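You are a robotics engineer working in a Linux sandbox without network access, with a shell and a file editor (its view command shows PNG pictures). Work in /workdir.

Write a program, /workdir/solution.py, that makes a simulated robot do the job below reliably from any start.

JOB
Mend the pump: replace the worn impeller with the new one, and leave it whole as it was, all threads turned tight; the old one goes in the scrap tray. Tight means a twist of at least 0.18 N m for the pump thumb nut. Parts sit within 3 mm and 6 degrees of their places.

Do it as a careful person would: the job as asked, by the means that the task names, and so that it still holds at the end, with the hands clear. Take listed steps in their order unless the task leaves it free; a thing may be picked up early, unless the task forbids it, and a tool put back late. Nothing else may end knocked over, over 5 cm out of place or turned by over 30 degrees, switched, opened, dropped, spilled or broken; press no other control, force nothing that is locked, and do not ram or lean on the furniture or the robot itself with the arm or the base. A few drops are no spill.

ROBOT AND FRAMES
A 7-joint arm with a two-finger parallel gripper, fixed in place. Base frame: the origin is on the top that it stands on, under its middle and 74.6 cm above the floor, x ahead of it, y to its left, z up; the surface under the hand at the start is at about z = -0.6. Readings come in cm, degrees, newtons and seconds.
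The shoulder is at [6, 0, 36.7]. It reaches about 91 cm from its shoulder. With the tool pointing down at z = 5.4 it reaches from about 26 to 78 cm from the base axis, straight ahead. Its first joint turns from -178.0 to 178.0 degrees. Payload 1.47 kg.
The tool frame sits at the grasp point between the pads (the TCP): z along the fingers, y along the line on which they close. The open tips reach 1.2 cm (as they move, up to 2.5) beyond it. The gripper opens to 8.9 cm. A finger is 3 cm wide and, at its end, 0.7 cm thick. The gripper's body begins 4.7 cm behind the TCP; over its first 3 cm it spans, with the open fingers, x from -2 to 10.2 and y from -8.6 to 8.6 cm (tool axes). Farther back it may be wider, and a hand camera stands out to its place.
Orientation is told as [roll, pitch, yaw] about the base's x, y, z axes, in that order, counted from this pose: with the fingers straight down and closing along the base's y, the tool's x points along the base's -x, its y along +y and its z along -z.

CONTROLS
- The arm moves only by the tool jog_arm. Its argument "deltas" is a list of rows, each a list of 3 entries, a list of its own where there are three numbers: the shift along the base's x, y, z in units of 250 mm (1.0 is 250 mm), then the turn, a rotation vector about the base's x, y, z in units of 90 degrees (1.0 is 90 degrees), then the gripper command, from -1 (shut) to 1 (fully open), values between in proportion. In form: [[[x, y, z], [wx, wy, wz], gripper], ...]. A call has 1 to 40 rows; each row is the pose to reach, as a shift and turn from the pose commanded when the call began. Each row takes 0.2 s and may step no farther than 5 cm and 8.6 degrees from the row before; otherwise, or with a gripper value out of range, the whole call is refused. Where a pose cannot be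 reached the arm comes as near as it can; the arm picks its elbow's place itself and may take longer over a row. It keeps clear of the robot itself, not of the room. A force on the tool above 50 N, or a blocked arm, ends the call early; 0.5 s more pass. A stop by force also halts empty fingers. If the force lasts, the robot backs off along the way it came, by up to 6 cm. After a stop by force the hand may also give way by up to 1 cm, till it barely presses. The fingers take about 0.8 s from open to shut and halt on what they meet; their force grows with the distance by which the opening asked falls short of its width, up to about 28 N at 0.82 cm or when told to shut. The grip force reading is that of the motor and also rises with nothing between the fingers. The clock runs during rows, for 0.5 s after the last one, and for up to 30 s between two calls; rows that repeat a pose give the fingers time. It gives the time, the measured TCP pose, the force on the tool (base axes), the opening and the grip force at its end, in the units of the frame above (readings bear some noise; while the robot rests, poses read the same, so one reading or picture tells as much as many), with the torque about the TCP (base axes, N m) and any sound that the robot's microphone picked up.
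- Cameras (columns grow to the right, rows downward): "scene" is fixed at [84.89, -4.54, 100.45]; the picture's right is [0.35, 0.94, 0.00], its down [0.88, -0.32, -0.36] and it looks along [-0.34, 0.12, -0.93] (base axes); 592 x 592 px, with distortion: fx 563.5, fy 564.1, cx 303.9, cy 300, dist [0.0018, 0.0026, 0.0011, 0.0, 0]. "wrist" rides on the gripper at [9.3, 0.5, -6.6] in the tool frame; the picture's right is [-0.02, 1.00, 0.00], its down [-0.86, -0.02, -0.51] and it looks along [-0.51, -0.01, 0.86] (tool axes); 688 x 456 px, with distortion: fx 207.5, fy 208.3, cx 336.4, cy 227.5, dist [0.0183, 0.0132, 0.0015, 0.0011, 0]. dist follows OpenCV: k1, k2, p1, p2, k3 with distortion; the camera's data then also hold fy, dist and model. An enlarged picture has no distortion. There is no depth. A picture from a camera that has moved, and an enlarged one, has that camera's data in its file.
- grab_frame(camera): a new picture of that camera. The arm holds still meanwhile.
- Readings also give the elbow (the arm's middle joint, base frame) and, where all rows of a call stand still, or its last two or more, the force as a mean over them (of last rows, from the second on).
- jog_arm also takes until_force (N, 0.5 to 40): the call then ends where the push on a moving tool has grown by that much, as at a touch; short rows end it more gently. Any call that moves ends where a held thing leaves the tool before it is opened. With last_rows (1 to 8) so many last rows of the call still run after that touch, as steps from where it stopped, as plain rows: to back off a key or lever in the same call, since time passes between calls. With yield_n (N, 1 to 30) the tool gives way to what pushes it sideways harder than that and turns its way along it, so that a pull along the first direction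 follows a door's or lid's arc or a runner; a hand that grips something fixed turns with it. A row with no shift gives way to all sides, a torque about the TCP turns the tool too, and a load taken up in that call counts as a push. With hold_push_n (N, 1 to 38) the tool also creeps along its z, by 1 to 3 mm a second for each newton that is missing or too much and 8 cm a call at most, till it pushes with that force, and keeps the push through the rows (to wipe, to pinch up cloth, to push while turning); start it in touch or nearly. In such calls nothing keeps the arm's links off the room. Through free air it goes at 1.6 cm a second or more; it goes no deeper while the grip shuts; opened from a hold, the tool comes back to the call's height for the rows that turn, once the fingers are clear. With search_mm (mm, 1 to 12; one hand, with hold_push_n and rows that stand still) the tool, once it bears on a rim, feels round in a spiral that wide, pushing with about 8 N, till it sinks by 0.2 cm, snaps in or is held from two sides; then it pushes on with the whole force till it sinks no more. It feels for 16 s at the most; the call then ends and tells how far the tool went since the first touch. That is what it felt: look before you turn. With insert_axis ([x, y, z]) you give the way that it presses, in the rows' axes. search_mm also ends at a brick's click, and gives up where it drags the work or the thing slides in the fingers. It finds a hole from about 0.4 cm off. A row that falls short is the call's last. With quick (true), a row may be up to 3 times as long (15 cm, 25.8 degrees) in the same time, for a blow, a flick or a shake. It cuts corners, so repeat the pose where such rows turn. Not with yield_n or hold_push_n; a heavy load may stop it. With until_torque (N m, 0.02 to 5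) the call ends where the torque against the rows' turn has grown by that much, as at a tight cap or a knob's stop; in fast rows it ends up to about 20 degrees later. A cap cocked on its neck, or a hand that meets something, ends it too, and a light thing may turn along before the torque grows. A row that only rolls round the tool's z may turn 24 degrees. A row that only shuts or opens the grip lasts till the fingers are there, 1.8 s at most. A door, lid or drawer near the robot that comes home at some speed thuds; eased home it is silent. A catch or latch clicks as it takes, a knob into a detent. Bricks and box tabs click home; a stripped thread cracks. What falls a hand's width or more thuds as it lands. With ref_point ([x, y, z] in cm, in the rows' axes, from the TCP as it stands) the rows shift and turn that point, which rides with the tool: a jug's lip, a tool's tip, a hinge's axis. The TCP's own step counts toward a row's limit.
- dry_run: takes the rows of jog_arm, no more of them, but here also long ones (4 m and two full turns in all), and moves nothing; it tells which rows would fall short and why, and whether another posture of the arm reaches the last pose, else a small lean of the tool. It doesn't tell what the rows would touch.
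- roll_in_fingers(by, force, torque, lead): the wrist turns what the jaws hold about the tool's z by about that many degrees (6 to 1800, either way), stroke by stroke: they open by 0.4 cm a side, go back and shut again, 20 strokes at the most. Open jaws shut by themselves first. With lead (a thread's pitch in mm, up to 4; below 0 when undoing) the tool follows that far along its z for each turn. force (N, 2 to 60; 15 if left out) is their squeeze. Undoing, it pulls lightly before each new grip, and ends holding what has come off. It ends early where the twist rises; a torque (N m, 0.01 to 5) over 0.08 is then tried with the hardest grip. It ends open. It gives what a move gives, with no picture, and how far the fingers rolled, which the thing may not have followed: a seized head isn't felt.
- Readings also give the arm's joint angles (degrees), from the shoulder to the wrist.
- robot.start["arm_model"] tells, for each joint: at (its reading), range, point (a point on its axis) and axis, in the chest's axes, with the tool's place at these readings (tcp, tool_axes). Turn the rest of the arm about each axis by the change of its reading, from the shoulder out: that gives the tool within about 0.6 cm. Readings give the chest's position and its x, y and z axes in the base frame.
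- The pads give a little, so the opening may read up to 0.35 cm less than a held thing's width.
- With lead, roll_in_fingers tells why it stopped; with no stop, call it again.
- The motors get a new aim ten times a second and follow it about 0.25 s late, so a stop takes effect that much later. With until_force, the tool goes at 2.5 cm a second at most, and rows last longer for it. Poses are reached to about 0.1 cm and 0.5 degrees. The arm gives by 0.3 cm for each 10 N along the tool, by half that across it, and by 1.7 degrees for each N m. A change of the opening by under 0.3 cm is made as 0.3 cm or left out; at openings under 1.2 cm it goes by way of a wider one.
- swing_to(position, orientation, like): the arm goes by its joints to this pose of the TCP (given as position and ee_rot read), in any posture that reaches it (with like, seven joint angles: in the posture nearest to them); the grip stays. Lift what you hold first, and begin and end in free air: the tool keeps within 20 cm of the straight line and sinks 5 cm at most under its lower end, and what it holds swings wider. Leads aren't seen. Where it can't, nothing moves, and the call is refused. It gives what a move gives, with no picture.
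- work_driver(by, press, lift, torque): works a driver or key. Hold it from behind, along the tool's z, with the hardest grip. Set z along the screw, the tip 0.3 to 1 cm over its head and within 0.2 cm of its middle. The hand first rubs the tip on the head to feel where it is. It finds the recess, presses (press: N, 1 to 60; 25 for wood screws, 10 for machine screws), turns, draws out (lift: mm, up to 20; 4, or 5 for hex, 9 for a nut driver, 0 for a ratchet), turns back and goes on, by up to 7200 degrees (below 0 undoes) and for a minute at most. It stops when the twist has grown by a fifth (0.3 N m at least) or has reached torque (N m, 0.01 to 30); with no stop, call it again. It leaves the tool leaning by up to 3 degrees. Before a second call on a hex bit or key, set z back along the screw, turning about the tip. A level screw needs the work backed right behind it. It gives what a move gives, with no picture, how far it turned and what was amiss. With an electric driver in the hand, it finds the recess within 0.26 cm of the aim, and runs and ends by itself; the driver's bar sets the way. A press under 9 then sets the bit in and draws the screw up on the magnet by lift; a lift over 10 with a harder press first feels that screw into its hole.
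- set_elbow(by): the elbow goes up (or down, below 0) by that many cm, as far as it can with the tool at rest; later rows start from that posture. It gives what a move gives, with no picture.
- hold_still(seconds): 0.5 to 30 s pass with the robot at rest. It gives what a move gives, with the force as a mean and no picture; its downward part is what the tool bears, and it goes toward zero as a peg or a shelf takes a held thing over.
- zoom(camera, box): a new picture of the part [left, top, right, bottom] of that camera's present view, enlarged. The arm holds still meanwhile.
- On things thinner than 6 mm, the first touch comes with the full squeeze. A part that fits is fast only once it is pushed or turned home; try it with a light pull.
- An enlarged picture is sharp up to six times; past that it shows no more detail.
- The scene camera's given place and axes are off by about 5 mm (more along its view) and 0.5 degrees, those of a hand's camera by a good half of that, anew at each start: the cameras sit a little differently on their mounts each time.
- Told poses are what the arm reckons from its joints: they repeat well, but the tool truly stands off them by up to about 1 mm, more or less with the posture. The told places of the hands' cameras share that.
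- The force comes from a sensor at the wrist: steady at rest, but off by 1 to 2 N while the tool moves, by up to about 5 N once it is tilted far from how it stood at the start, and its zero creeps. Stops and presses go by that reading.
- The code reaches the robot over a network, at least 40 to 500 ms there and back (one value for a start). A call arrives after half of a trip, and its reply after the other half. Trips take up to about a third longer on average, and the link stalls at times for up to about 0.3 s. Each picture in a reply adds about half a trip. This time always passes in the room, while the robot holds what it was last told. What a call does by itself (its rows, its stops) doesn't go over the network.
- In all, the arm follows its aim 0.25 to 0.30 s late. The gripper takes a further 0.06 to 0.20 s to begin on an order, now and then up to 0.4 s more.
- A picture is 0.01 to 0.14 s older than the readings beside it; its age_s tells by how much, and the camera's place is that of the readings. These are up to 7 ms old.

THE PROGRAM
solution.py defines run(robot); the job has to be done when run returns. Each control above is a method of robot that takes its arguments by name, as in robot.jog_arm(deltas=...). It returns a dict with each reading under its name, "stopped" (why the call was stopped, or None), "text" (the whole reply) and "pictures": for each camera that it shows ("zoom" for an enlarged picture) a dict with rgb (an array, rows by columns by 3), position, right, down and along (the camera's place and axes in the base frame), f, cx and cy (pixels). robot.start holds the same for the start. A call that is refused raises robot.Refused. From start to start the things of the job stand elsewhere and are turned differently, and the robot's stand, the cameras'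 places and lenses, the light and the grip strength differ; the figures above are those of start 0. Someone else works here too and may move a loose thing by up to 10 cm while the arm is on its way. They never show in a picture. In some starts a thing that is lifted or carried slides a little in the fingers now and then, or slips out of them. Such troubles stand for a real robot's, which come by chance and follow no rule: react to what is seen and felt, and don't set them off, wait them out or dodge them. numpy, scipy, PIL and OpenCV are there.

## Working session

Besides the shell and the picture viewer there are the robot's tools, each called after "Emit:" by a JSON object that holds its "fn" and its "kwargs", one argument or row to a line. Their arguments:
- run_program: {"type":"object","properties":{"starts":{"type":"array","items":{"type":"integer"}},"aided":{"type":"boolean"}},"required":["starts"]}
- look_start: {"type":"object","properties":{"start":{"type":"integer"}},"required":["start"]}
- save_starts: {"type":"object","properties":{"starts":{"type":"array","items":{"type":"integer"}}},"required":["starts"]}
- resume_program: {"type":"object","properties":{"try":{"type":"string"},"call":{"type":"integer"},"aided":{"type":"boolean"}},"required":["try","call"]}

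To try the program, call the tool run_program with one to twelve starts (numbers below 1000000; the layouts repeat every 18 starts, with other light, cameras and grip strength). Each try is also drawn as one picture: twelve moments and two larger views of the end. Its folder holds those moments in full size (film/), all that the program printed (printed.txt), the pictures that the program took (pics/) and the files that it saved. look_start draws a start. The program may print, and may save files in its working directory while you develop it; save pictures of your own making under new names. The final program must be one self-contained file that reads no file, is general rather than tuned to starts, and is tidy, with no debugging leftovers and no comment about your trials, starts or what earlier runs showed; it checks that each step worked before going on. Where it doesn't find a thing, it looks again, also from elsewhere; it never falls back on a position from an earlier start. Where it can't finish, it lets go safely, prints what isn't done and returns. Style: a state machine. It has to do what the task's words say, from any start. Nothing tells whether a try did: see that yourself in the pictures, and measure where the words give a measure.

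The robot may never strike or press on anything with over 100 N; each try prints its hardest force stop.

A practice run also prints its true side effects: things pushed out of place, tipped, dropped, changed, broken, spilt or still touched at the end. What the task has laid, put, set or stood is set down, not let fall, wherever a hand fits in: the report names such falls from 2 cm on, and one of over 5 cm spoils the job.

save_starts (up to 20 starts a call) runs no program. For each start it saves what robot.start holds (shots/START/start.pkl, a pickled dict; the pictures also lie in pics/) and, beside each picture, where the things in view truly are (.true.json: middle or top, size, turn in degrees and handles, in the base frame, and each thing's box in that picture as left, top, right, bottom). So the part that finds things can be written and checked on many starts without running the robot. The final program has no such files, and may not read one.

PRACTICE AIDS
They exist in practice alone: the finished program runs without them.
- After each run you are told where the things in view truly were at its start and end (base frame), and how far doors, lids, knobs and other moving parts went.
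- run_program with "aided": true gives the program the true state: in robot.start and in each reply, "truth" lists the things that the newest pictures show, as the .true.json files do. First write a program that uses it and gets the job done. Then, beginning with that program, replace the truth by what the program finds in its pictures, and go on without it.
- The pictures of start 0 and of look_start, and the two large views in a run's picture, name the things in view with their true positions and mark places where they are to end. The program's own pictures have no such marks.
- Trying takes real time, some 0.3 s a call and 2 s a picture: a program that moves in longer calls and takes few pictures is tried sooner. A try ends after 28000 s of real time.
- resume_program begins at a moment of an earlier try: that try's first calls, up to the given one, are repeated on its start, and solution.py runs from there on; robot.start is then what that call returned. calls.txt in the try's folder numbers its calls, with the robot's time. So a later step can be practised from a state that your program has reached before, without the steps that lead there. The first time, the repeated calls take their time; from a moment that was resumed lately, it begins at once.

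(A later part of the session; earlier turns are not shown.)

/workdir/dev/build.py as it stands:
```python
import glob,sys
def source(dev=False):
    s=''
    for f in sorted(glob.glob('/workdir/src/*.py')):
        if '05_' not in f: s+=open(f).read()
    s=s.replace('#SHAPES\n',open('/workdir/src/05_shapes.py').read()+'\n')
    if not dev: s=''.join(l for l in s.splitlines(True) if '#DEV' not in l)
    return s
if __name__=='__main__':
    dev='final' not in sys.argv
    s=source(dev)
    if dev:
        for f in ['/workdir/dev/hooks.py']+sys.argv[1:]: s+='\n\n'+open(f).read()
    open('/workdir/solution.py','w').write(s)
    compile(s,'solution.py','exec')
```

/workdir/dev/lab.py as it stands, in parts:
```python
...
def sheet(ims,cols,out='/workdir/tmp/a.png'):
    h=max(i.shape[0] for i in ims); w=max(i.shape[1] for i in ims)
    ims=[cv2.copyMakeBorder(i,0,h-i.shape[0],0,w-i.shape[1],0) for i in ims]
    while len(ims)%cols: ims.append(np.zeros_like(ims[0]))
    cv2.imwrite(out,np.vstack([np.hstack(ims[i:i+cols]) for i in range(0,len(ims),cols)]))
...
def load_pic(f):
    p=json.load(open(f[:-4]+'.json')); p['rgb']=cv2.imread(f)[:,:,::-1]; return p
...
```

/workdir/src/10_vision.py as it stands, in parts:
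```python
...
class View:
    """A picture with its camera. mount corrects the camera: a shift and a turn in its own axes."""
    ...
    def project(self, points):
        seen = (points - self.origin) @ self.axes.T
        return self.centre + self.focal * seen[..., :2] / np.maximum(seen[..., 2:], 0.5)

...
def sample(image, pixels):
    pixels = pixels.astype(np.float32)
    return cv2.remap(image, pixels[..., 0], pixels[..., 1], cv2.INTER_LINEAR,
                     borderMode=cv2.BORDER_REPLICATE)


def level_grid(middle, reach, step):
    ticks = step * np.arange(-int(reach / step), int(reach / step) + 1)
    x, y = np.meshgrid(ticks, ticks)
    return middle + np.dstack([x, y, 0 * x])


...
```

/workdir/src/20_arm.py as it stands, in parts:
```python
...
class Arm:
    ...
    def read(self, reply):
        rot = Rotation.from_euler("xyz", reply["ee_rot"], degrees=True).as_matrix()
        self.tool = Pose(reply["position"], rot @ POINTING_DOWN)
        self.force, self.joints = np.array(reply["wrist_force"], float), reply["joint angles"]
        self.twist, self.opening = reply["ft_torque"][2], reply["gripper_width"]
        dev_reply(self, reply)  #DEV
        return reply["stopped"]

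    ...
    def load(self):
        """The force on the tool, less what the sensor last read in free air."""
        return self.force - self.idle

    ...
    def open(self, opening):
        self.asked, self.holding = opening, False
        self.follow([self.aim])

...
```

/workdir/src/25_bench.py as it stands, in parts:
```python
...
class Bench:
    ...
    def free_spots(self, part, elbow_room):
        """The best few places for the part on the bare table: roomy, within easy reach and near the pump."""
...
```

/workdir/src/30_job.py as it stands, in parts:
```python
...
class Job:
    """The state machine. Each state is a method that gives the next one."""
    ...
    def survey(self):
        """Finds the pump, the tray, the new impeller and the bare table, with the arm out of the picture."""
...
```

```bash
    side = 90        # its tilt when it lies on its side
    steady = None    # the tilt from which it settles back on its foot
    symmetry = None  # the turn after which it looks the same; None if it is round
    grips = 15       # the turn from one usual grip to the next
    righting = 200   # the drawback of each further move that it takes to stand it up

    def __init__(self, x=0.0, place=ON_PUMP):
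        self.seat, self.place, self.pose = Pose([x, 0, self.seat_height]), place, None
        self.width = self.waists[0][0]
        self.askew = min(4.0, np.degrees(0.2 / self.shape.radius))  # the tilt with which it may be put in
        self.leaving = place == ON_PUMP  # it has yet to come off the pump
        self.fast = False                # it has been fitted and checked
        self.doubtful = False            # it may not be the right way up
        self.easy_strokes = 0            # for a nut, the strokes that are known to run free

    @property
    def core(self):
        """What of its shape looks the same however it is spun."""
        return self.shape

    @property
    def hull(self):
        """The room that it takes up."""
        return self.shape

    @property
    def middle(self):
        return self.pose.world(self.shape.middle)

    def freedom(self, **others):
        return slack(yaw=4 if self.symmetry else 0, **others)

    def usual_grasps(self):
        at = self.pose.world(UP * self.tip) + UP * tip_length(self.width * self.pose.size)
        return [stance(at, self.pose.yaw + turned) for turned in range(0, 360, self.grips)]

    def landings(self, hold, opening):
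        """For each of the LEANS, the drawback of setting the part down when it is held so."""
        ups = np.array([np.sin(np.radians(LEANS)), 0 * LEANS, -np.cos(np.radians(LEANS))])
        fingertip = tip_length(opening) * ups[2] - FINGER_HALF_WIDTH * abs(ups[0])
        drops = np.maximum((hold.world(self.shape.corners) @ ups).min(axis=0) - fingertip, 0)
        off = abs(np.degrees(np.arccos(np.clip(hold.rot[:, 2] @ ups, -1, 1))) - [[0], [self.side], [180]])
        moves = np.where(off < [[self.steady], [15], [15]], [[0], [1], [2]], 3)
        return (off + self.righting * moves).min(axis=0) + 20 * drops + 25 * drops ** 2 + 0.3 * abs(LEANS)


class Nut(Part):
    name, shape, fixing, seat_height = "thumb nut", NUT, SCREWED, NUT_Z
    waists, tip, steady = [(2.62, 0.48, 1.73)], 0.6, 17


class Cover(Part):
    name, shape, core, fixing, seat_height = "cover", COVER, ROUND_COVER, LAID, RIM_Z
    waists, tip, side, steady = [(5.56, 0.4, 3.33), (2.78, 3.33, 6.03)], 1.1, 118, 45
    symmetry = grips = 180


class Strainer(Part):
    name, shape, fixing, seat_height = "strainer", STRAINER, LAID, STRAINER_Z
    waists, tip, side, steady = [(4.45, 0.29, 3.07), (7.6, 0.0, 0.29)], 1.1, 120, 50


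class Cap(Part):
    name, shape, fixing, seat_height = "shaft cap", CAP, PRESSED, CAP_Z
    waists, tip, steady = [(1.93, 0.0, 1.45)], 0.3, 27


class Impeller(Part):
    core, hull, fixing, seat_height = ROUND_IMPELLER, SWEPT_IMPELLER, PRESSED, IMPELLER_Z
    waists, tip, side, steady = [(1.75, 0.93, 2.11), (5.76, 0.0, 0.27)], 1.12, 148, 70


class WornImpeller(Impeller):
    name, shape, righting = "worn impeller", ROUND_IMPELLER, 0


class NewImpeller(Impeller):
    name, shape, symmetry = "new impeller", IMPELLER, 60


class Bench:
    """Knows what stands where, and what room that leaves for the hand and the part being worked on."""

    def __init__(self, parts, pump, tray, table):
        self.parts, self.pump, self.tray, self.table = parts, pump, tray, table
        self.bad_spots = []

    @property
    def floor(self):
        return self.pump.at[2]

    def pump_shape(self, kind="shape"):
        fitted = [placed(getattr(part, kind), *part.seat.at[::2]) for part in self.parts if part.place == ON_PUMP]
        return Shape(*BODY.solids, *itertools.chain(*fitted))

    def gap_from(self, part):
        """A function that tells how far points are from all known things but the part."""
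        things = [(self.pump_shape("hull"), self.pump), (TRAY, self.tray), (STAND, Pose(np.zeros(3)))]
        things += [(other.hull, other.pose) for other in self.parts
                   if other is not part and other.place in (LOOSE, IN_TRAY)]
        return lambda points: np.min([shape.gap(pose.local(points)) for shape, pose in things], axis=0)

    def risks(self, part, tools):
        """For each tool pose, the drawback of having the hand there; infinite where it does not fit."""
        balls, radii = (np.array(column) for column in zip(*map(hand_balls, tools)))
        gap = self.gap_from(part)
        gaps = np.minimum(np.minimum(gap(balls), gap(balls + 3 * UP)), balls[..., 2] - self.floor)
        clearances = (gaps - radii).min(axis=1)
        doubts = np.maximum(radii + 1 - self.table.headroom(balls), 0).sum(axis=1)
        return [abs(roll(tool)) / 40 + 8 * max(2.2 - clearance, 0) + 2 * doubt
                if clearance > 0.3 and reachable(tool) else np.inf
                for tool, clearance, doubt in zip(tools, clearances, doubts)]

    def free_spots(self, part, elbow_room):
        """The best few places for the part on the bare table: roomy, within easy reach and near the pump."""
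        spots, gap = level_grid(self.pump.at, 36, 1.0).reshape(-1, 3), self.gap_from(part)
        limits = [self.table.room(spots) + 1, gap(spots + 0.3 * UP), *(apart(spots, bad) - 3 for bad in self.bad_spots)]
        room = np.min(limits, axis=0) - part.shape.radius
        stretch, distance = abs(apart(spots, SHOULDER) - 46), apart(spots, self.pump.at)
        costs = distance + 0.3 * stretch + 3 * np.maximum(elbow_room - room, 0)
        costs[(room < 2.5) | (stretch > 18) | (distance < 16)] = np.inf
        best = []
        while len(best) < 3 and np.isfinite(costs).any():
            best.append(spots[costs.argmin()])
            costs[apart(spots, best[-1]) < 10] = np.inf
        return best

    def set_downs(self, part, hold, opening, spots):
        """The ways, as drawback and tool pose, to set the held part down on one of the spots."""
        drawbacks, options = part.landings(hold, opening), []
        for (rank, at), choice in itertools.product(enumerate(spots), np.argsort(drawbacks)[:9]):
            tools = [stance(at, yaw, LEANS[choice]) for yaw in range(0, 360, 15)]
            tools = [tool.shifted(part.shape.resting(at, tool.carry(hold).rot, hold.size).at - tool.world(hold.at))
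                     for tool in tools]
            risks = np.array(self.risks(part, tools))
            if drawbacks[choice] > part.righting > 0:
                # It will have to be turned further, so the hand needs room to lean both ways.
                across = 90 * (abs(hold.rot[1, 2]) > 0.7)
                for lean in LEANS[[0, -1]]:
                    risks += self.risks(part, [stance(at + 3 * UP, yaw + across, lean) for yaw in range(0, 360, 15)])
            options += [(drawbacks[choice] + 4 * rank + risk, tool) for risk, tool in zip(risks, tools)]
        return options

    def grasps(self, part):
        """The ways, as drawback, tool pose and width, to pick the part up however it lies."""
        pose, gap, options = part.pose, self.gap_from(part), []
        axis, small = pose.rot[:, 2], part.shape.radius < FINGER_HALF_WIDTH
        turns = itertools.product(range(0, 360, 15), (-30, -20, -10, 0, 10, 20, 35, 45, 55))
        tools = [backed(stance(part.middle, azimuth(axis) + turned, lean), 2.2) for turned, lean in turns]
        for (tool, risk), (width, low, high) in itertools.product(zip(tools, self.risks(part, tools)), part.waists):
            along = min(abs(tool.rot[:, 1] @ axis), 1.0)
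            skew = np.degrees(np.arcsin(along))
            if risk == np.inf or (skew > 25 and not small):
                continue
            if skew > 45:
                low, high = 0.0, part.shape.height
            span = (width * np.sqrt(1 - along ** 2) + (high - low) * along) * pose.size
            waist, fingers = pose.world(np.linspace(low, high, 7)[:, None] * UP), finger_room(span)
            for drawback, grasp in sorted(self.bites(part, tool, waist, span), key=lambda bite: bite[0]):
                points = grasp.world(fingers)
                way_in = np.concatenate([backed(grasp).world(fingers[::4]) + UP * z for z in (0, 3)])
                if part.hull.gap(pose.local(points)).min() > 0.05 and gap(points).min() > 0.1 and gap(way_in).min() > 0.3:
                    options.append((drawback + risk + 1.5 * min(skew, 90 - skew) + 0.3 * (180 - tool.tilt), grasp, span))
                    break
        return options

    def bites(self, part, tool, waist, span):
        """The tool slid in the plane of its pads so that they cover enough of the waist, with the drawbacks."""
        tip = tip_length(span)
        for aside, depth in itertools.product(np.linspace(-1.2, 1.2, 9), (-0.2, 0.0, 0.2, 0.4, 0.65, 0.9)):
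            grasp = Pose(waist[len(waist) // 2] + tool.rot @ [aside, 0, depth - tip], tool.rot)
            x, _, z = grasp.local(waist).T
            cover = np.clip(np.minimum(tip - z, FINGER_HALF_WIDTH - abs(x)), 0, 0.5).mean()
            lowest = grasp.world(UP * tip)[2] - FINGER_HALF_WIDTH * abs(tool.rot[2, 0])
            if cover > 0.1 and lowest > self.floor + 0.1:
                yield 4 / cover + part.landings(grasp.relative(part.pose), span).min(), grasp

    def tiles(self, point):
        """Places on the table from which to look for a thing that was last at the point, nearest first."""
        grid = level_grid(at_height(point, self.floor), 40, 1.5 * SHIFTED).reshape(-1, 3)
        grid = grid[(apart(grid, self.pump.at) < 45) & (apart(grid, SHOULDER) < 85) & (grid[:, 0] > 10)]
        return sorted(grid, key=lambda tile: apart(tile, point) + 0.2 * apart(tile, self.pump.at))

    def in_tray(self, part):
        middle = self.tray.local(part.middle)
        return (abs(middle - TRAY.middle) < [*TRAY.solids[0].half - 2, 1.0]).all()

    def mistaken(self, part, pose):
        """Whether a match for the part is really another part, or sunk in the pump or the table."""
        corners = pose.world(part.shape.corners)
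        others = [(self.pump.carry(other.seat) if other.place == ON_PUMP else other.pose).world(other.shape.middle)
                  for other in self.parts if other.place != LOST and other.shape.radius > part.shape.radius - 0.5]
        return (any(np.linalg.norm(pose.world(part.shape.middle) - other) < 1.2 for other in others)
                or min(BODY.gap(self.pump.local(corners)).min(), corners[:, 2].min() - self.floor) < -0.45)
E
python3 - <<'E'
s=open('/workdir/src/10_vision.py').read()
a=s.index('class TableMap:')
s=s[:a]+'''class TableMap:
    """How far each place around the pump is from anything that is not bare table top."""

    STEP, REACH = 0.25, 56

    def __init__(self, view, pump, known):
        """known lists the place and radius of each thing whose height is known."""
        self.middle = pump.at
        grid = level_grid(pump.at, self.REACH, self.STEP)
        pixels = view.project(grid)
        plan = sample(cv2.medianBlur(view.rgb.astype(np.uint8), 5), pixels)
        tone = cv2.GaussianBlur(np.log(plan.astype(np.float32) + 12), (0, 0), 1.0)
        hue = np.diff(tone, axis=2) * [1.5, 1.0]
        distance = apart(grid, pump.at)
        around = (distance > 11) & (distance < 22) & view.shows(pixels)
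        strange = np.linalg.norm(hue - np.median(hue[around], axis=0), axis=2) > 0.3
        steps = np.sqrt(sum(np.gradient(np.dstack([0.4 * tone, hue]), axis=k) ** 2 for k in (0, 1)).sum(axis=2))
        taken = (strange | (steps > 0.06) | ~view.shows(pixels)).astype(np.uint8)
        _, patches, sizes, _ = cv2.connectedComponentsWithStats(taken)
        taken[sizes[patches, cv2.CC_STAT_AREA] < 40] = 0
        _, regions = cv2.connectedComponents(1 - cv2.dilate(taken, np.ones((3, 3), np.uint8)))
        share = np.bincount(regions[around], minlength=regions.max() + 1) / around.sum()
        bare = (regions > 0) & (share[regions] > 0.08)
        familiar = bare | np.any([apart(grid, at) < radius for at, radius in known], axis=0)
        self.maps = [cv2.distanceTransform(mask.astype(np.uint8), cv2.DIST_L2, 5) * self.STEP for mask in (bare, familiar)]

    def room(self, points, layer=0):
        cells = (points[..., :2] - self.middle[:2] + self.REACH) / self.STEP
        return sample(self.maps[layer], cells.reshape(1, -1, 2)).reshape(points.shape[:-1])

    def headroom(self, points):
        """How far the points are, as seen from above, from things of unknown height."""
        return self.room(points, layer=1)
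'''
open('/workdir/src/10_vision.py','w').write(s)
h=open('/workdir/src/00_head.py').read().replace('import itertools\n','import itertools\nfrom collections import Counter\n')
h=h.replace('PIXEL_MIDDLE','SURE = 0.62           # and the share that leaves no doubt\nPIXEL_MIDDLE')
open('/workdir/src/00_head.py','w').write(h)
E
cat > src/30_job.py <<'E'


# ---------------------------------------------------------------- job

TRAVEL_HEIGHT, SEARCH_HEIGHT, SWING_HEIGHT = 20.5, 31.0, 40.0  # of the TCP over the table
STROKE = 135                # the roll to either side with which a nut is turned
TIGHT, TIGHT_AIM = 0.23, 0.3  # the twist that a nut has to take, and the one at which turning ends
PUSH = 38.0                 # the force that drives a push fit home


class Job:
    """The state machine. Each state is a method that gives the next one."""

    def __init__(self, robot):
        self.robot, self.arm = robot, Arm(robot)
        self.kept = [Nut(STUD_X), Nut(-STUD_X), Cover(), Strainer(), Cap()]
        self.worn, self.spare = WornImpeller(), NewImpeller(place=LOST)
        self.parts = [*self.kept, self.worn, self.spare]
        self.part, self.hold = self.parts[0], None  # the part being worked on, and its pose in the tool frame
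        self.bench = self.mount = None
        self.lens, self.lens_tool = View(robot.start["pictures"]["wrist"]), self.arm.tool
        self.visits = Counter()

    def run(self):
        state = self.survey
        state = dev_begin(self, state)  #DEV
        while state:
            self.visits[state, self.part] += 1
            if self.visits[state, self.part] > 10 and state != self.choose:
                state = self.give_up
            dev_state(self, state)  #DEV
            try:
                state = state()
            except (Trouble, self.robot.Refused) as trouble:
                print(f"Setback with the {self.part.name} in {state.__name__}: {trouble}.")
                log('TROUBLE', state.__name__, self.part.name, trouble)  #DEV
                if isinstance(trouble, Slipped):
                    self.part.pose, self.part.place = self.arm.tool.carry(self.hold), LOST
                self.part.doubtful = True
                state = self.regroup

    @property
    def ceiling(self):
        return self.bench.floor + TRAVEL_HEIGHT

    @property
    def seat(self):
        return self.bench.pump.carry(self.part.seat)

    # ------------------------------------------------------------ looking

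    def look(self, point, radius):
        """An enlarged picture from the hand camera of what lies within radius of the point."""
        as_at_start = self.lens_tool.world(self.arm.tool.local(point))
        half = np.clip(radius * self.lens.pixels_per_cm(as_at_start), 38, self.lens.extent / 2)
        middle = np.clip(self.lens.project(as_at_start), half, self.lens.extent - half)
        box = np.concatenate([middle - half, middle + half]).astype(int).tolist()
        reply = self.robot.zoom(camera="wrist", box=box)
        view = View(reply["pictures"]["zoom"], self.mount, self.arm.tool, self.arm.opening)
        if self.arm.holding:
            view.screens = [(self.part.shape, self.arm.tool.carry(self.hold))]
        dev_look(self, reply, view)  #DEV
        return view

    def look_down(self, point, radius, height=TRAVEL_HEIGHT):
        """Takes the hand over the point, or as near as it gets, and looks past what it holds."""
        z = self.bench.floor + height
        aside = 4 + self.part.shape.radius / 2 if self.arm.holding else 0
        tool = rolled(within_reach(at_height(point - 5 * heading(bearing(point)), z)))
        sides = [tool.shifted(side * tool.rot[:, 1]) for side in (aside, -aside)]
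        self.arm.travel(min(sides, key=lambda pose: apart(pose.at, self.arm.tool.at)), z)
        return self.look(point, radius)

    def look_around(self, point, radius):
        """Pictures of the point from four sides."""
        views, z = [], self.bench.floor + SEARCH_HEIGHT
        self.arm.asked = WIDE_OPEN
        for angle in sorted((-135, -45, 45, 135), reverse=bool(roll(self.arm.aim) > 0)):
            at = rolled(at_height(point, z), angle).world([4, 0, 0])
            self.arm.travel(rolled(within_reach(at), angle), z)
            views.append(self.look(point, radius))
        return views

    def sight_pump(self):
        """Brings the pump's pose up to date."""
        bench, shape, freedom = self.bench, self.bench.pump_shape(), slack(xy=0.5, yaw=3)
        views = [self.look_down(bench.pump.world(UP * RIM_Z), 10)]
        pose = spot(views, shape, spun(bench.pump, (0, -3, 3, -6, 6)), 1.5, freedom)[0]
        if pose.score < SEEN:
            views = [self.look_down(bench.pump.world(UP * RIM_Z), SHIFTED + 8, SEARCH_HEIGHT)]
            pose = spot(views, shape, spun(bench.pump, range(-60, 61, 5)), SHIFTED, freedom, 3)[0]
        dev_fit(self, 'pump', views, shape, pose, bench.pump)  #DEV
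        if pose.score < SEEN:
            raise Trouble("the pump is not to be seen")
        bench.pump = pose

    def sight_pump_closely(self):
        bench = self.bench
        views = [self.look(bench.pump.world(UP * RIM_Z), 9)]
        pose = refine(views, bench.pump_shape(), bench.pump, slack(xy=0.2, yaw=0.5))
        dev_fit(self, 'pump near', views, None, pose, bench.pump)  #DEV
        if pose.score < SEEN:
            raise Trouble("the pump has moved")
        bench.pump = pose

    def sight_tray(self):
        bench = self.bench
        for tile in bench.tiles(bench.tray.at):
            views = [self.look_down(tile, SHIFTED + 7, SEARCH_HEIGHT)]
            guesses = spun(Pose(tile), range(0, 180, 6))
            pose = spot(views, TRAY, guesses, SHIFTED, slack(xy=0.5, yaw=4, size=0.02), 3)[0]
            dev_fit(self, 'tray', views, TRAY, pose, bench.tray)  #DEV
            if pose.score > SEEN:
                bench.tray = pose
                return
        raise Trouble("the scrap tray is not to be seen")

    def sight_lying(self):
        """Tells whether the part is seen lying where it was left, and brings its pose up to date."""
        part = self.part
        views = [self.look(part.middle, part.shape.radius + 1.5)]
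        pose = spot(views, part.shape, [part.pose], 1.2, part.freedom(xy=0.5, z=0.01))[0]
        dev_fit(self, part.name + ' lying', views, part.shape, pose, part.pose)  #DEV
        if pose.score > SURE:
            part.pose = pose
        return pose.score > SURE

    def sight_seated(self):
        """How far the part stands above its seat on the pump."""
        part, seat = self.part, self.seat
        views = [self.look(seat.world(part.shape.middle), part.shape.radius + 1)]
        pose = best_of(refine(views, part.core, seat.shifted(UP * z), slack(xy=0.03, z=0.3))
                       for z in np.arange(0, PIN_TOP - part.seat_height, 0.3))
        dev_fit(self, part.name + ' seated', views, part.shape, pose, seat)  #DEV
        if pose.score < SURE:
            part.pose, part.place = seat, LOST
            raise Trouble("it is not seen on its seat")
        return pose.at[2] - seat.at[2]

    def sight_held(self):
        """Measures how the part sits in the fingers. Tells whether it is seen there, along the tool."""
        part, tool = self.part, self.arm.tool
        taken = tool.carry(Pose(self.hold.at, turn(UP * self.hold.yaw) @ turn([180, 0, 0]), self.hold.size))
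        views = [self.look(taken.world(UP * part.shape.height / 3), part.shape.radius + 1.0)]
        views[0].screens = []
        straight = spot(views, part.shape, [taken], 0.8, part.freedom(xy=0.2, z=0.2))[0]
        free = refine(views, part.shape, straight, part.freedom(xy=0.2, z=0.2, tilt=4))
        dev_fit(self, part.name + ' held', views, part.shape, straight, taken)  #DEV
        dev_fit(self, part.name + ' free', views, part.shape, free, taken)  #DEV
        askew = free.score > straight.score + 0.08 and free.relative(straight).tilt > part.askew
        if max(free.score, straight.score) > SEEN:
            self.hold = tool.relative(free if askew else straight)
        return straight.score > SURE and not askew

    def examine(self, point, reach, height):
        """Looks closely for the part, lying any way, within reach of the point and up to height over it."""
        part, size = self.part, self.bench.pump.size
        grain = 0.04 + 0.05 * part.core.radius
        spacing = 15 if part.core.radius > 2 else 22.5
        views = self.look_around(point + UP * (height + part.shape.height) / 2, reach + part.shape.radius + 1)
        guesses = [part.core.resting(point + UP * z, rot, size) for z in np.arange(0, height, 5 * grain)
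                   for rot in tilted(np.arange(0, 181, spacing), spacing)]
        roughs = search(views, part.core, guesses, reach, grain, 8)
        for view in views:
            view.screens = [(self.bench.pump_shape(), self.bench.pump), (TRAY, self.bench.tray)]
        windows = np.geomspace(2.5 * grain, 0.05, 5)
        fits = [refine(views, part.core, rough, slack(xy=0.5, z=0.5, tilt=15), windows) for rough in roughs]
        dev_examine(self, 'examine', views, point, reach, height, fits)  #DEV
        pose = best_of([Pose(point), *(fit for fit in fits if not self.bench.mistaken(part, fit))])
        if part.symmetry and pose.score > SEEN:
            guesses = spun(pose, range(0, part.symmetry, 3))
            pose = spot(views, part.shape, guesses, 0.2, part.freedom(xy=0.3, z=0.3, tilt=3))[0]
        dev_fit(self, part.name + ' examined', views, part.shape, pose, part.pose)  #DEV
        return pose

    def sightings(self):
        """Matches for the lost part on top of the pump and on the table, from its last place outward."""
        part, bench = self.part, self.bench
        lowest = IMPELLER_Z if part.fixing == PRESSED else part.seat_height
        tops = [bench.pump.world([x, 0, max(lowest, RIM_Z * bool(x))]) for x in (0, STUD_X, -STUD_X)]
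        for place in sorted(tops + bench.tiles(part.middle), key=lambda place: np.linalg.norm(place - part.middle)):
            if place[2] > bench.floor + 1:
                yield self.examine(place, 3.6, 3.2)
                continue
            views = self.look_around(place, SHIFTED + part.core.radius)
            guesses = [part.core.resting(place + 0.2 * UP, rot, bench.pump.size) for rot in tilted((0, part.side, 180), 15)]
            roughs = search(views, part.core, guesses, SHIFTED, 0.14, 12)
            dev_examine(self, 'tile', views, place, SHIFTED, 0, roughs)  #DEV
            points = []
            for rough in roughs:
                point = at_height(rough.world(part.core.middle), bench.floor)
                if len(points) < 3 and all(apart(point, other) > 2 for other in points) and not bench.mistaken(part, rough):
                    points.append(point)
                    yield self.examine(point, 1.0 + 0.5 * part.core.radius, 1.0)

    # ------------------------------------------------------------ handling

    def easiest(self, options):
        """Of the options (drawback, tool pose, ...) the best one that the arm gets to, or None."""
        options = sorted((option for option in options if option[0] < np.inf), key=lambda option: option[0])
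        return next((option for option in options[:150] if self.arm.can_travel(option[1], self.ceiling)), None)

    def take(self, tool, width, leeway=0.35):
        """Goes at the part along the tool, from just in front of it, and grips it."""
        arm, along = self.arm, tool.rot[:, 2]
        arm.settle(backed(tool, (tool.at - arm.aim.at) @ along))
        if arm.feel(tool.at[2], way=along):
            if np.linalg.norm(arm.tool.at - tool.at) > 0.4:
                raise Trouble("the fingers met something")
            arm.ease()
        arm.grip(width, leeway)
        self.hold = arm.tool.relative(self.part.pose)
        self.hold.at[1] = tool.local(self.part.pose.at)[1]

    def withdraw(self):
        """Backs the hand out and up, and mends the arm's posture if a lean has twisted it."""
        arm = self.arm
        if arm.tool.at[2] < self.ceiling - 1 and arm.aim.tilt < 175:
            arm.move(backed(arm.aim))
        arm.rise(self.ceiling)
        if arm.contorted and not arm.holding:
            over_pump = at_height(self.bench.pump.at, SWING_HEIGHT)
            arm.rise(self.bench.floor + SEARCH_HEIGHT)
            arm.swing(over_pump)

    def carry_to(self, spots):
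        """Takes the held part to just over the easiest of the spots. Gives the tool pose that sets it down."""
        option = self.easiest(self.bench.set_downs(self.part, self.hold, self.arm.opening, spots))
        if not option:
            raise Trouble("there is no place to set it down")
        log('SET DOWN', option[0], option[1].at, 'roll', roll(option[1]), 'lean', np.degrees(np.arcsin(option[1].rot[2, 0])), 'tilt', option[1].carry(self.hold).tilt)  #DEV
        self.arm.travel(option[1].shifted(UP * 6.5), self.ceiling)
        return option[1]

    def set_down(self, tool, place):
        """Lowers the held part till it bears, lets go and looks whether it stands."""
        part, arm = self.part, self.arm
        if arm.feel(tool.at[2] + 0.8) and arm.tool.at[2] > tool.at[2] + 1.2:
            # Either something lies there or the part has sunk in the fingers: allow for both.
            self.bench.bad_spots.append(tool.at)
            self.hold = arm.tool.relative(tool.carry(self.hold))
            raise Trouble("it bears too early")
        if not arm.feel(self.bench.floor, 2.0, pace=0.15):
            raise Trouble("nothing bears it")
        arm.ease()
        pose = arm.tool.carry(self.hold)
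        foot = at_height(pose.world(part.shape.middle), tool.carry(self.hold).world(part.shape.corners)[:, 2].min())
        part.pose, part.place, part.leaving = Pose(foot, turn(UP * pose.yaw), pose.size), LOST, False
        arm.release()
        self.withdraw()
        if not part.doubtful and self.sight_lying():
            part.place = place

    def on_thread(self):
        """Tries the held nut with a light pull."""
        arm, z = self.arm, self.arm.aim.at[2]
        held_back = arm.strain(0.5, 3.0)
        if held_back:
            arm.follow([Pose(at_height(arm.aim.at, z), arm.aim.rot)])
        return held_back

    def regrip(self, angle):
        """Takes the nut anew at this roll. Gives the twist that the sensor read while the fingers were free."""
        arm = self.arm
        arm.release()
        arm.spin(angle - roll(arm.aim))
        arm.idle, twist = arm.force, arm.twist
        arm.grip(self.part.width * self.seat.size)
        return twist

    # ------------------------------------------------------------ states: getting to know the bench

    def survey(self):
        """Finds the pump, the tray, the new impeller and the bare table, with the arm out of the picture."""
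        scene = View(self.robot.start["pictures"]["scene"])
        middle = scene.origin - scene.axes[2] * scene.origin[2] / scene.axes[2, 2]
        side = (-1) ** self.visits[self.survey, self.part]
        self.arm.rise(SWING_HEIGHT)
        self.arm.swing(at_height(SHOULDER + 30 * heading(bearing(middle) + 75 * side), SWING_HEIGHT))
        views = [View(self.robot.grab_frame(camera="scene")["pictures"]["scene"])]
        covers = spot(views, ROUND_COVER, [Pose(middle + UP * RIM_Z)], 45, slack(xy=0.5, size=0.03), 4)
        pump = best_of(spot(views, SHUT_PUMP, spun(cover.shifted(-UP * RIM_Z * cover.size), range(0, 180, 4)), 1.0,
                            slack(xy=0.5, yaw=3, size=0.03))[0] for cover in covers)
        if pump.score < SEEN:
            raise Trouble("the pump is not to be seen")
        tray = spot(views, TRAY, spun(Pose(middle), range(0, 180, 8)), 50, slack(xy=0.5, yaw=4), 4)[0]
        spare = spot(views, ROUND_IMPELLER, [Pose(middle + UP * BOARD_HEIGHT)], 45, slack(xy=0.5, tilt=5), 4)[0]
        log('survey', [(p.at, p.score) for p in (pump, tray, spare)])  #DEV
        table = TableMap(views[0], pump, [(pump.at, 16), (tray.at, 11), (spare.at, 11)])
        self.bench, self.spare.pose = Bench(self.parts, pump, tray, table), spare
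        return self.measure

    def measure(self):
        """Measures the pump and the hand camera's mount from four sides, and the height by touch."""
        arm, bench, views = self.arm, self.bench, []
        arm.asked = WIDE_OPEN
        for height, angle, aside in ((13, -135, 6), (6, -45, -3), (13, 45, -6), (6, 135, 3)):
            tool = rolled(bench.pump.at + UP * (SHUT_PUMP.height + height), angle)
            arm.move(tool.shifted(aside * tool.rot[:, 1]))
            views.append(self.look(bench.pump.world(UP * 10), 9.5))
        pump, mount = calibrate(views, bench.pump)
        dev_fit(self, 'pump', views, SHUT_PUMP, pump, bench.pump)  #DEV
        if pump.score < SEEN:
            raise Trouble("the pump is not where it was seen")
        spout = pump.world(UP * SHUT_PUMP.height) + UP * tip_length(0)
        arm.asked = 0.0
        arm.move(rolled(spout + UP * 2.5, 90))
        if not arm.feel(spout[2] - 2.5, pace=0.2):
            raise Trouble("the pump's spout is not where it was seen")
        error = UP * (arm.tool.at[2] - spout[2])
        shift = pump.at + error - bench.pump.at
        bench.pump, self.mount = pump.shifted(error), mount + [*views[0].told[1] @ error, 0, 0, 0]
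        log('calibrated', bench.pump.at, bench.pump.yaw, bench.pump.size, self.mount, error)  #DEV
        bench.table.middle, bench.tray, self.spare.pose = bench.pump.at, bench.tray.shifted(shift), self.spare.pose.shifted(shift)
        return self.choose

    def choose(self):
        """Decides on the next step from where the parts are."""
        if self.part.place == IN_HAND:
            return self.scrap if self.part is self.worn else self.park
        waiting = [part for part in self.parts if part.leaving]
        waiting += [part for part in (self.spare, *reversed(self.kept)) if not part.fast]
        if self.part.place != LOST:
            if not waiting:
                return self.inspect
            self.part = waiting[0]
        return {ON_PUMP: self.grip_fitted, LOOSE: self.fetch, LOST: self.locate}[self.part.place]

    # ------------------------------------------------------------ states: taking apart

    def grip_fitted(self):
        """Grips a part that is on the pump, to take it off or to fit it further."""
        part, arm = self.part, self.arm
        angle = (-STROKE if part.leaving else STROKE) if part.fixing == SCREWED else 0

        def grasp(proud):
            part.pose = self.seat.shifted(UP * proud)
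            return min(part.usual_grasps(), key=lambda tool: abs(roll(tool) - angle))

        arm.asked = part.width * self.seat.size + PLAY
        self.sight_pump()
        highest = (PIN_TOP - part.seat_height) * part.doubtful + max(part.shape.height - part.tip, 2.0)
        arm.travel(grasp(highest + 1.0), self.ceiling)
        self.sight_pump_closely()
        self.take(grasp(max(self.sight_seated(), 0.0)), part.width * self.seat.size)
        part.doubtful = False
        if part.fixing == SCREWED:
            return self.unscrew if part.leaving else self.start_thread
        return self.pull_off if part.leaving else self.push_on

    def unscrew(self):
        part = self.part
        for _ in range(14):
            self.arm.spin(2 * STROKE, THREAD_PITCH)
            if not self.on_thread():
                part.place = IN_HAND
                return self.park
            part.easy_strokes += 1
            self.regrip(-STROKE)
        raise Trouble("it does not come off")

    def pull_off(self):
        part, arm = self.part, self.arm
        seated = arm.tool.at[2]
        if arm.feel(seated + PIN_TOP - part.seat_height + 0.4, 18.0, pace=0.3) or arm.load[2] < -5:
            arm.feel(seated - 0.5)
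            raise Trouble("it does not come off")
        part.place = IN_HAND
        return self.choose

    def park(self):
        stands = self.part.landings(self.hold, self.arm.opening).min() < 15
        self.set_down(self.carry_to(self.bench.free_spots(self.part, 6 if stands else 12)), LOOSE)
        return self.choose

    def scrap(self):
        self.sight_tray()
        tray = self.bench.tray
        middle = at_height(tray.at, self.bench.floor + TRAY_FLOOR)
        tool = self.carry_to([middle, middle - 1.3 * heading(bearing(middle))])
        views = [self.look(tray.world(TRAY.middle), 12)]
        seen = refine(views, TRAY, tray, slack(xy=0.3, yaw=2), (0.3, 0.2, 0.1))
        dev_fit(self, 'tray near', views, TRAY, seen, tray)  #DEV
        self.set_down(tool, IN_TRAY)
        return self.choose

    # ------------------------------------------------------------ states: putting together

    def fetch(self):
        """Picks up a part that stands free, in the grip in which it can be fitted."""
        part, arm = self.part, self.arm
        tools = part.usual_grasps()
        option = self.easiest(zip(self.bench.risks(part, tools), tools, itertools.count()))
        if not option:
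            return self.retrieve
        arm.asked = part.width + 2 * PLAY
        arm.travel(option[1].shifted(UP * (part.shape.height + 1.5)), self.ceiling)
        part.place = LOST
        if not self.sight_lying():
            raise Trouble("it is no longer where it was")
        self.take(part.usual_grasps()[option[2]], part.width * part.pose.size)
        part.place = IN_HAND
        return self.offer if self.sight_held() else self.park

    def offer(self):
        """Lines the held part up with its seat and lowers it till it bears."""
        part, arm = self.part, self.arm
        self.sight_pump()

        def seating():
            seats = spun(self.seat, range(0, 360, part.symmetry or 15))
            tools = [seat.carry(self.hold.relative(Pose(np.zeros(3)))) for seat in seats]
            if part.fixing == SCREWED:
                return min(tools, key=lambda tool: abs(roll(tool) - STROKE))
            return next(filter(reachable, tools))

        entry = (PIN_TOP - part.seat_height) * self.seat.size
        clear = entry + (1.1 if isinstance(part, Strainer) else 0.4)
        arm.travel(seating().shifted(UP * (clear + 1.1)), self.ceiling)
        self.sight_pump_closely()
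        if not self.sight_held():
            raise Trouble("it has turned in the fingers")
        tool = seating()
        arm.settle(tool.shifted(UP * clear))
        arm.feel(tool.at[2] - 0.5, 12.0 if part.fixing == PRESSED else 4.0, pace=0.15)
        proud = arm.tool.at[2] - tool.at[2]
        log('offer gap', proud)  #DEV
        if proud > {SCREWED: entry + 0.4, PRESSED: entry - 0.12, LAID: 0.4}[part.fixing]:
            raise Trouble("it does not go in")
        return self.start_thread if part.fixing == SCREWED else self.push_on

    def push_on(self):
        """Pushes the held part down on its seat and lets go."""
        part, arm = self.part, self.arm
        part.place = ON_PUMP
        if part.fixing == PRESSED:
            seated = arm.tool.at[2] + self.seat.at[2] - arm.tool.world(self.hold.at)[2]
            arm.feel(seated - 0.6, PUSH if part is self.spare else PUSH / 2, pace=0.15)
            log('push gap', arm.tool.at[2] - seated)  #DEV
        arm.ease()
        arm.release()
        return self.press_cap if isinstance(part, Cap) else self.check_seat

    def press_cap(self):
        """Presses on the cap with the fingertips, as it may take more force than the grip passes on."""
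        arm, top = self.arm, self.seat.world(UP * CAP.height) + UP * tip_length(0)
        arm.rise(top[2] + 1.5)
        arm.open(0.0)
        arm.settle(Pose(top + UP * 1.2, arm.aim.rot))
        if not arm.feel(top[2] - 0.5, PUSH, pace=0.15):
            raise Trouble("it does not bear the push")
        log('press gap', arm.tool.at[2] - top[2])  #DEV
        return self.check_seat

    def start_thread(self):
        arm = self.arm
        arm.feel(arm.tool.at[2] - 1.0, pace=0.15)
        arm.spin(-2 * STROKE, THREAD_PITCH, turning=12, until_torque=0.15)
        arm.ease()
        self.part.place = ON_PUMP if self.on_thread() else IN_HAND
        if self.part.place == IN_HAND:
            raise Trouble("it did not catch its thread")
        return self.tighten

    def tighten(self):
        """Runs the nut down stroke by stroke, and turns it in small steps till it takes the twist."""
        part, arm = self.part, self.arm
        for _ in range(12):
            idle = self.regrip(STROKE)
            part.easy_strokes -= 1
            if not arm.spin(-2 * STROKE, THREAD_PITCH, turning=22.5 if part.easy_strokes > 1 else 9, until_torque=0.12):
                continue
            if roll(arm.aim) < 30 - STROKE:
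                idle = self.regrip(0)
            twists = [0.0]
            while len(twists) < 15 and twists[-1] < TIGHT_AIM:
                arm.spin(-2.5)
                twists.append(arm.twist - idle)
            log('twists', np.array(twists))  #DEV
            if max(twists) > TIGHT:
                arm.release()
                return self.check_seat
        part.leaving = True
        raise Trouble("it does not come tight")

    def check_seat(self):
        part, arm = self.part, self.arm
        arm.rise(self.seat.world(UP * part.shape.height)[2] + tip_length(0) + 1.5)
        self.sight_pump_closely()
        if self.sight_seated() > 0.2:
            part.leaving = part.fixing != PRESSED
            raise Trouble("it is not down on its seat")
        part.fast = True
        return self.choose

    def inspect(self):
        """Has a last look into the tray and at the pump, and takes the hand clear."""
        self.part = self.worn
        self.sight_tray()
        if not (self.sight_lying() and self.bench.in_tray(self.worn)):
            self.worn.place = LOST
            return self.locate
        self.sight_pump()
        self.arm.rise(self.bench.floor + SEARCH_HEIGHT)
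        print("The pump is mended and the worn impeller lies in the scrap tray.")

    # ------------------------------------------------------------ states: after a setback

    def regroup(self):
        if self.mount is None:
            return self.survey
        if self.part.place != IN_HAND:
            self.arm.release()
        self.withdraw()
        return self.choose

    def locate(self):
        """Finds the part wherever and however it lies."""
        part, bench = self.part, self.bench
        pose = next((pose for pose in self.sightings() if pose.score > SURE), None)
        if pose is None:
            return self.give_up
        part.pose, part.doubtful = pose, True
        upright, height = pose.tilt < 2 * part.askew, pose.at[2] - bench.floor
        if upright and part.fixing != LAID and apart(pose.at, self.seat.at) < 0.3 and height < PIN_TOP * pose.size:
            part.place = ON_PUMP
        elif part is self.worn and bench.in_tray(part):
            part.place, part.leaving = IN_TRAY, False
        elif (part is not self.worn and pose.tilt < part.askew and height < BOARD_HEIGHT + 0.5
              and bench.gap_from(part)(part.middle) > part.shape.radius + 2):
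            part.pose = Pose(pose.at, turn(UP * pose.yaw), pose.size)
            part.place, part.leaving, part.doubtful = LOOSE, False, False
        return self.retrieve if part.place == LOST else self.choose

    def retrieve(self):
        """Picks the part up as it lies, leaning so that it can be set down more upright."""
        part, arm = self.part, self.arm
        part.place, part.doubtful = LOST, True
        option = self.easiest(self.bench.grasps(part))
        if not option:
            raise Trouble("the fingers cannot get at it")
        _, tool, span = option
        log('GRASP', option[0], tool.at, 'roll', roll(tool), 'lean', np.degrees(np.arcsin(tool.rot[2, 0])), 'span', span, 'middle in tool', tool.local(part.middle), 'axis', tool.relative(part.pose).rot[:, 2])  #DEV
        arm.asked = span + PLAY
        arm.travel(backed(tool), self.ceiling)
        self.take(tool, span, leeway=1.5)
        if arm.feel(backed(tool).at[2], 6.0, way=tool.rot[:, 2]):
            arm.feel(tool.at[2], way=tool.rot[:, 2])
            raise Trouble("it is caught on something")
        part.place = IN_HAND
        return self.choose

    def give_up(self):
        """Puts down what the hand holds, takes the hand clear and tells what is not done."""
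        arm = self.arm
        with suppress(Trouble, self.robot.Refused):
            if self.part.place == IN_HAND:
                self.park()
        with suppress(Trouble, self.robot.Refused):
            if arm.holding and self.part.place == IN_HAND:
                arm.feel(self.bench.floor)
                self.part.place = LOOSE
            arm.release()
            arm.rise(SEARCH_HEIGHT)
        undone = [f"the {part.name} is {part.place} and not fitted anew" for part in (self.spare, *self.kept) if not part.fast]
        if self.worn.place != IN_TRAY:
            undone.insert(0, f"the worn impeller is {self.worn.place}, not in the scrap tray")
        print("Not done: " + ("; ".join(undone) or "the last check") + ".")


def run(robot):
    Job(robot).run()
E
sed -i 's/^from collections import Counter/from collections import Counter\nfrom contextlib import suppress/' src/00_head.py
python3 - <<'E'
s=open('/workdir/src/10_vision.py').read()
s=s.replace("def __init__(self, picture, mount=np.zeros(6), tool=None, opening=0.0):","def __init__(self, picture, mount=None, tool=None, opening=0.0):").replace("        self.correct(mount)\n\n    def correct","        self.correct(np.zeros(6) if mount is None else mount)\n\n    def correct")
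open('/workdir/src/10_vision.py','w').write(s)
h=open('/workdir/dev/hooks.py').read()
a=h.index('def dev_look')
h=h[:a]+'''def dev_look(job, reply, view):
    DEV.truth = reply.get('truth'); view.n = DEV.n; view.truth = DEV.truth or []
    with open('looks.pkl', 'ab') as f:
        pickle.dump(dict(n=DEV.n, mount=job.mount, tool=P4(view.tool), opening=view.opening, truth=DEV.truth, pump=P4(job.bench.pump), tray=P4(job.bench.tray), part=job.part.name, index=job.parts.index(job.part), hold=P4(job.hold) if job.arm.holding else None, places=[p.place for p in job.parts], poses=[P4(p.pose) for p in job.parts]), f)
TRUE = {'pump': 'drain pump', 'tray': 'scrap tray', 'thumb': 'thumb nut', 'cover': 'pump cover', 'strainer': 'strainer', 'shaft': 'shaft cap', 'worn': 'worn impeller', 'new': 'new impeller'}
def dev_truth(views, name, at):
    t = [x for v in views for x in v.truth if TRUE[name.split()[0]] in x['name'] and 'centre' in x]
    t = min(t, key=lambda x: apart(x['centre'], at)) if t else None
    return ('TRUE', t['centre'], t.get('yaw'), t.get('tilt')) if t else ()
def dev_fit(job, tag, views, shape, pose, before):
    d = (pose.at - before.at) @ job.arm.tool.rot
    log('  FIT', views[-1].n, tag, 'score %.2f' % pose.score, pose.world(shape.middle) if shape else pose.at, 'yaw %.1f tilt %.1f' % (pose.yaw, pose.tilt), 'd(tool)', d, *dev_truth(views, tag, pose.at))
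    with open('fits.pkl', 'ab') as f: pickle.dump(dict(n=views[-1].n, ns=[v.n for v in views], tag=tag, pose=P4(pose), before=P4(before)), f)
def dev_examine(job, tag, views, point, reach, height, fits):
    log('  ' + tag.upper(), views[-1].n, point, ' '.join('%.2f/t%.0f%s%s' % (p.score, p.tilt, str(p.world(job.part.shape.middle).round(1)), 'x' * bool(job.bench.mistaken(job.part, p))) for p in sorted(fits, key=lambda p: -p.score)[:3]), *dev_truth(views, job.part.name, point))
    with open('fits.pkl', 'ab') as f: pickle.dump(dict(n=views[-1].n, ns=[v.n for v in views], tag=tag, point=point, reach=reach, height=height, fits=[P4(p) for p in fits], pose=P4(fits[0])), f)
'''
h=h.replace("'w', r['gripper_width'], *extra)","'w', r['gripper_width'], *extra, 'J', np.round(r['joint angles']).astype(int))")
open('/workdir/dev/hooks.py','w').write(h)
E
python3 dev/build.py && python3 -c "
exec(open('dev/lab.py').read()); print(SHUT_PUMP.height, COVER.radius, IMPELLER.radius, TRAY.radius)"; python3 -m pyflakes solution.py 2>&1 | head
```

```text
15.190000000000001 7.836938177630343 2.8800000000000003 8.580209787645055
python3.13: No module named pyflakes
```

```bash
cd /workdir && cat >> dev/lab.py <<'E'
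class FakeRobot:
    Refused=ValueError
    def __init__(s,run):
        s.d='/workdir/runs/'+run
        fs=sorted(glob.glob(s.d+'/pics/*_scene.png'))
        s.start=dict(pickle.load(open('/workdir/shots/0/start.pkl','rb')))
        s.start['pictures']={'scene':load_pic(fs[0]),'wrist':s.start['pictures']['wrist']}; s.scene=load_pic(fs[1])
    def grab_frame(s,camera): return {'pictures':{'scene':s.scene}}
def surveyed(run):
    j=Job(FakeRobot(run)); j.arm.rise=j.arm.swing=lambda *a:None; j.survey(); return j
E
cat > tmp/t.py <<'E'
exec(open('dev/lab.py').read())
ims=[]
for r in sorted(glob.glob('runs/012_start*'))+['runs/013_start7','runs/011_start9']:
    t=time.time(); j=surveyed(r[5:]); b=j.bench
    print(r[9:],'%.1fs'%(time.time()-t),b.pump.at,'%.2f'%b.pump.score,b.tray.at,'%.2f'%b.tray.score,j.spare.pose.at,'%.2f'%j.spare.pose.score)
    v=View(j.robot.scene); g=level_grid(b.pump.at,56,.25)
    im=sample(v.rgb,v.project(g))[:,:,::-1].copy()
    im[b.table.maps[0]==0]*=0.6; im[b.table.maps[1]==0]*=[1.6,.6,.6]
    im=np.ascontiguousarray(im.clip(0,255).astype('u1'))
    for er,c in((6,(0,255,0)),(12,(0,0,255))):
        for k,p in enumerate(b.free_spots(j.parts[0],er)): cv2.circle(im,tuple(int(x) for x in ((p-b.pump.at)[:2]+56)*4),8-2*k,c,2)
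    ims.append(cv2.resize(im,(380,380)))
    pickle.dump((b.pump.__dict__,b.tray.__dict__,b.table.__dict__),open('tmp/bench%s.pkl'%r[14:],'wb'))
sheet(ims,5)
E
python3 tmp/t.py
```

```text
start0 2.4s [44.984 10.021 -0.103] 0.81 [77.205 10.608  0.   ] 0.61 [32.878 20.931  0.776] 0.79
start1 2.3s [47.756 20.778 -0.049] 0.80 [65.615 28.064  0.   ] 0.69 [25.693 18.44   0.76 ] 0.83
start12 2.8s [44.762  3.659 -0.272] 0.80 [68.354  8.417 -0.   ] 0.65 [20.043  7.636  0.76 ] 0.81
start2 2.3s [42.404 19.339 -0.217] 0.77 [68.673 20.428  0.   ] 0.75 [21.566 16.835  0.761] 0.83
start3 2.3s [52.505 30.376  0.443] 0.83 [32.25  30.692  0.   ] 0.68 [73.825 20.765  0.76 ] 0.80
start4 2.4s [40.105 10.54  -0.198] 0.82 [62.386 17.236  0.   ] 0.63 [18.769 13.869  0.76 ] 0.87
start5 2.4s [40.635 19.457  0.045] 0.78 [64.226 11.178 -0.   ] 0.67 [18.329 16.351  0.761] 0.81
start6 2.2s [38.098 19.015 -0.09 ] 0.78 [59.744 18.645  0.   ] 0.68 [20.802 19.086  0.76 ] 0.84
start7 2.4s [52.526 12.644  0.058] 0.84 [76.365 20.394  0.   ] 0.77 [24.832 14.568  0.76 ] 0.87
start9 2.4s [41.204  2.272  0.566] 0.81 [62.353 11.035  0.   ] 0.73 [22.396 10.276  0.761] 0.83
```

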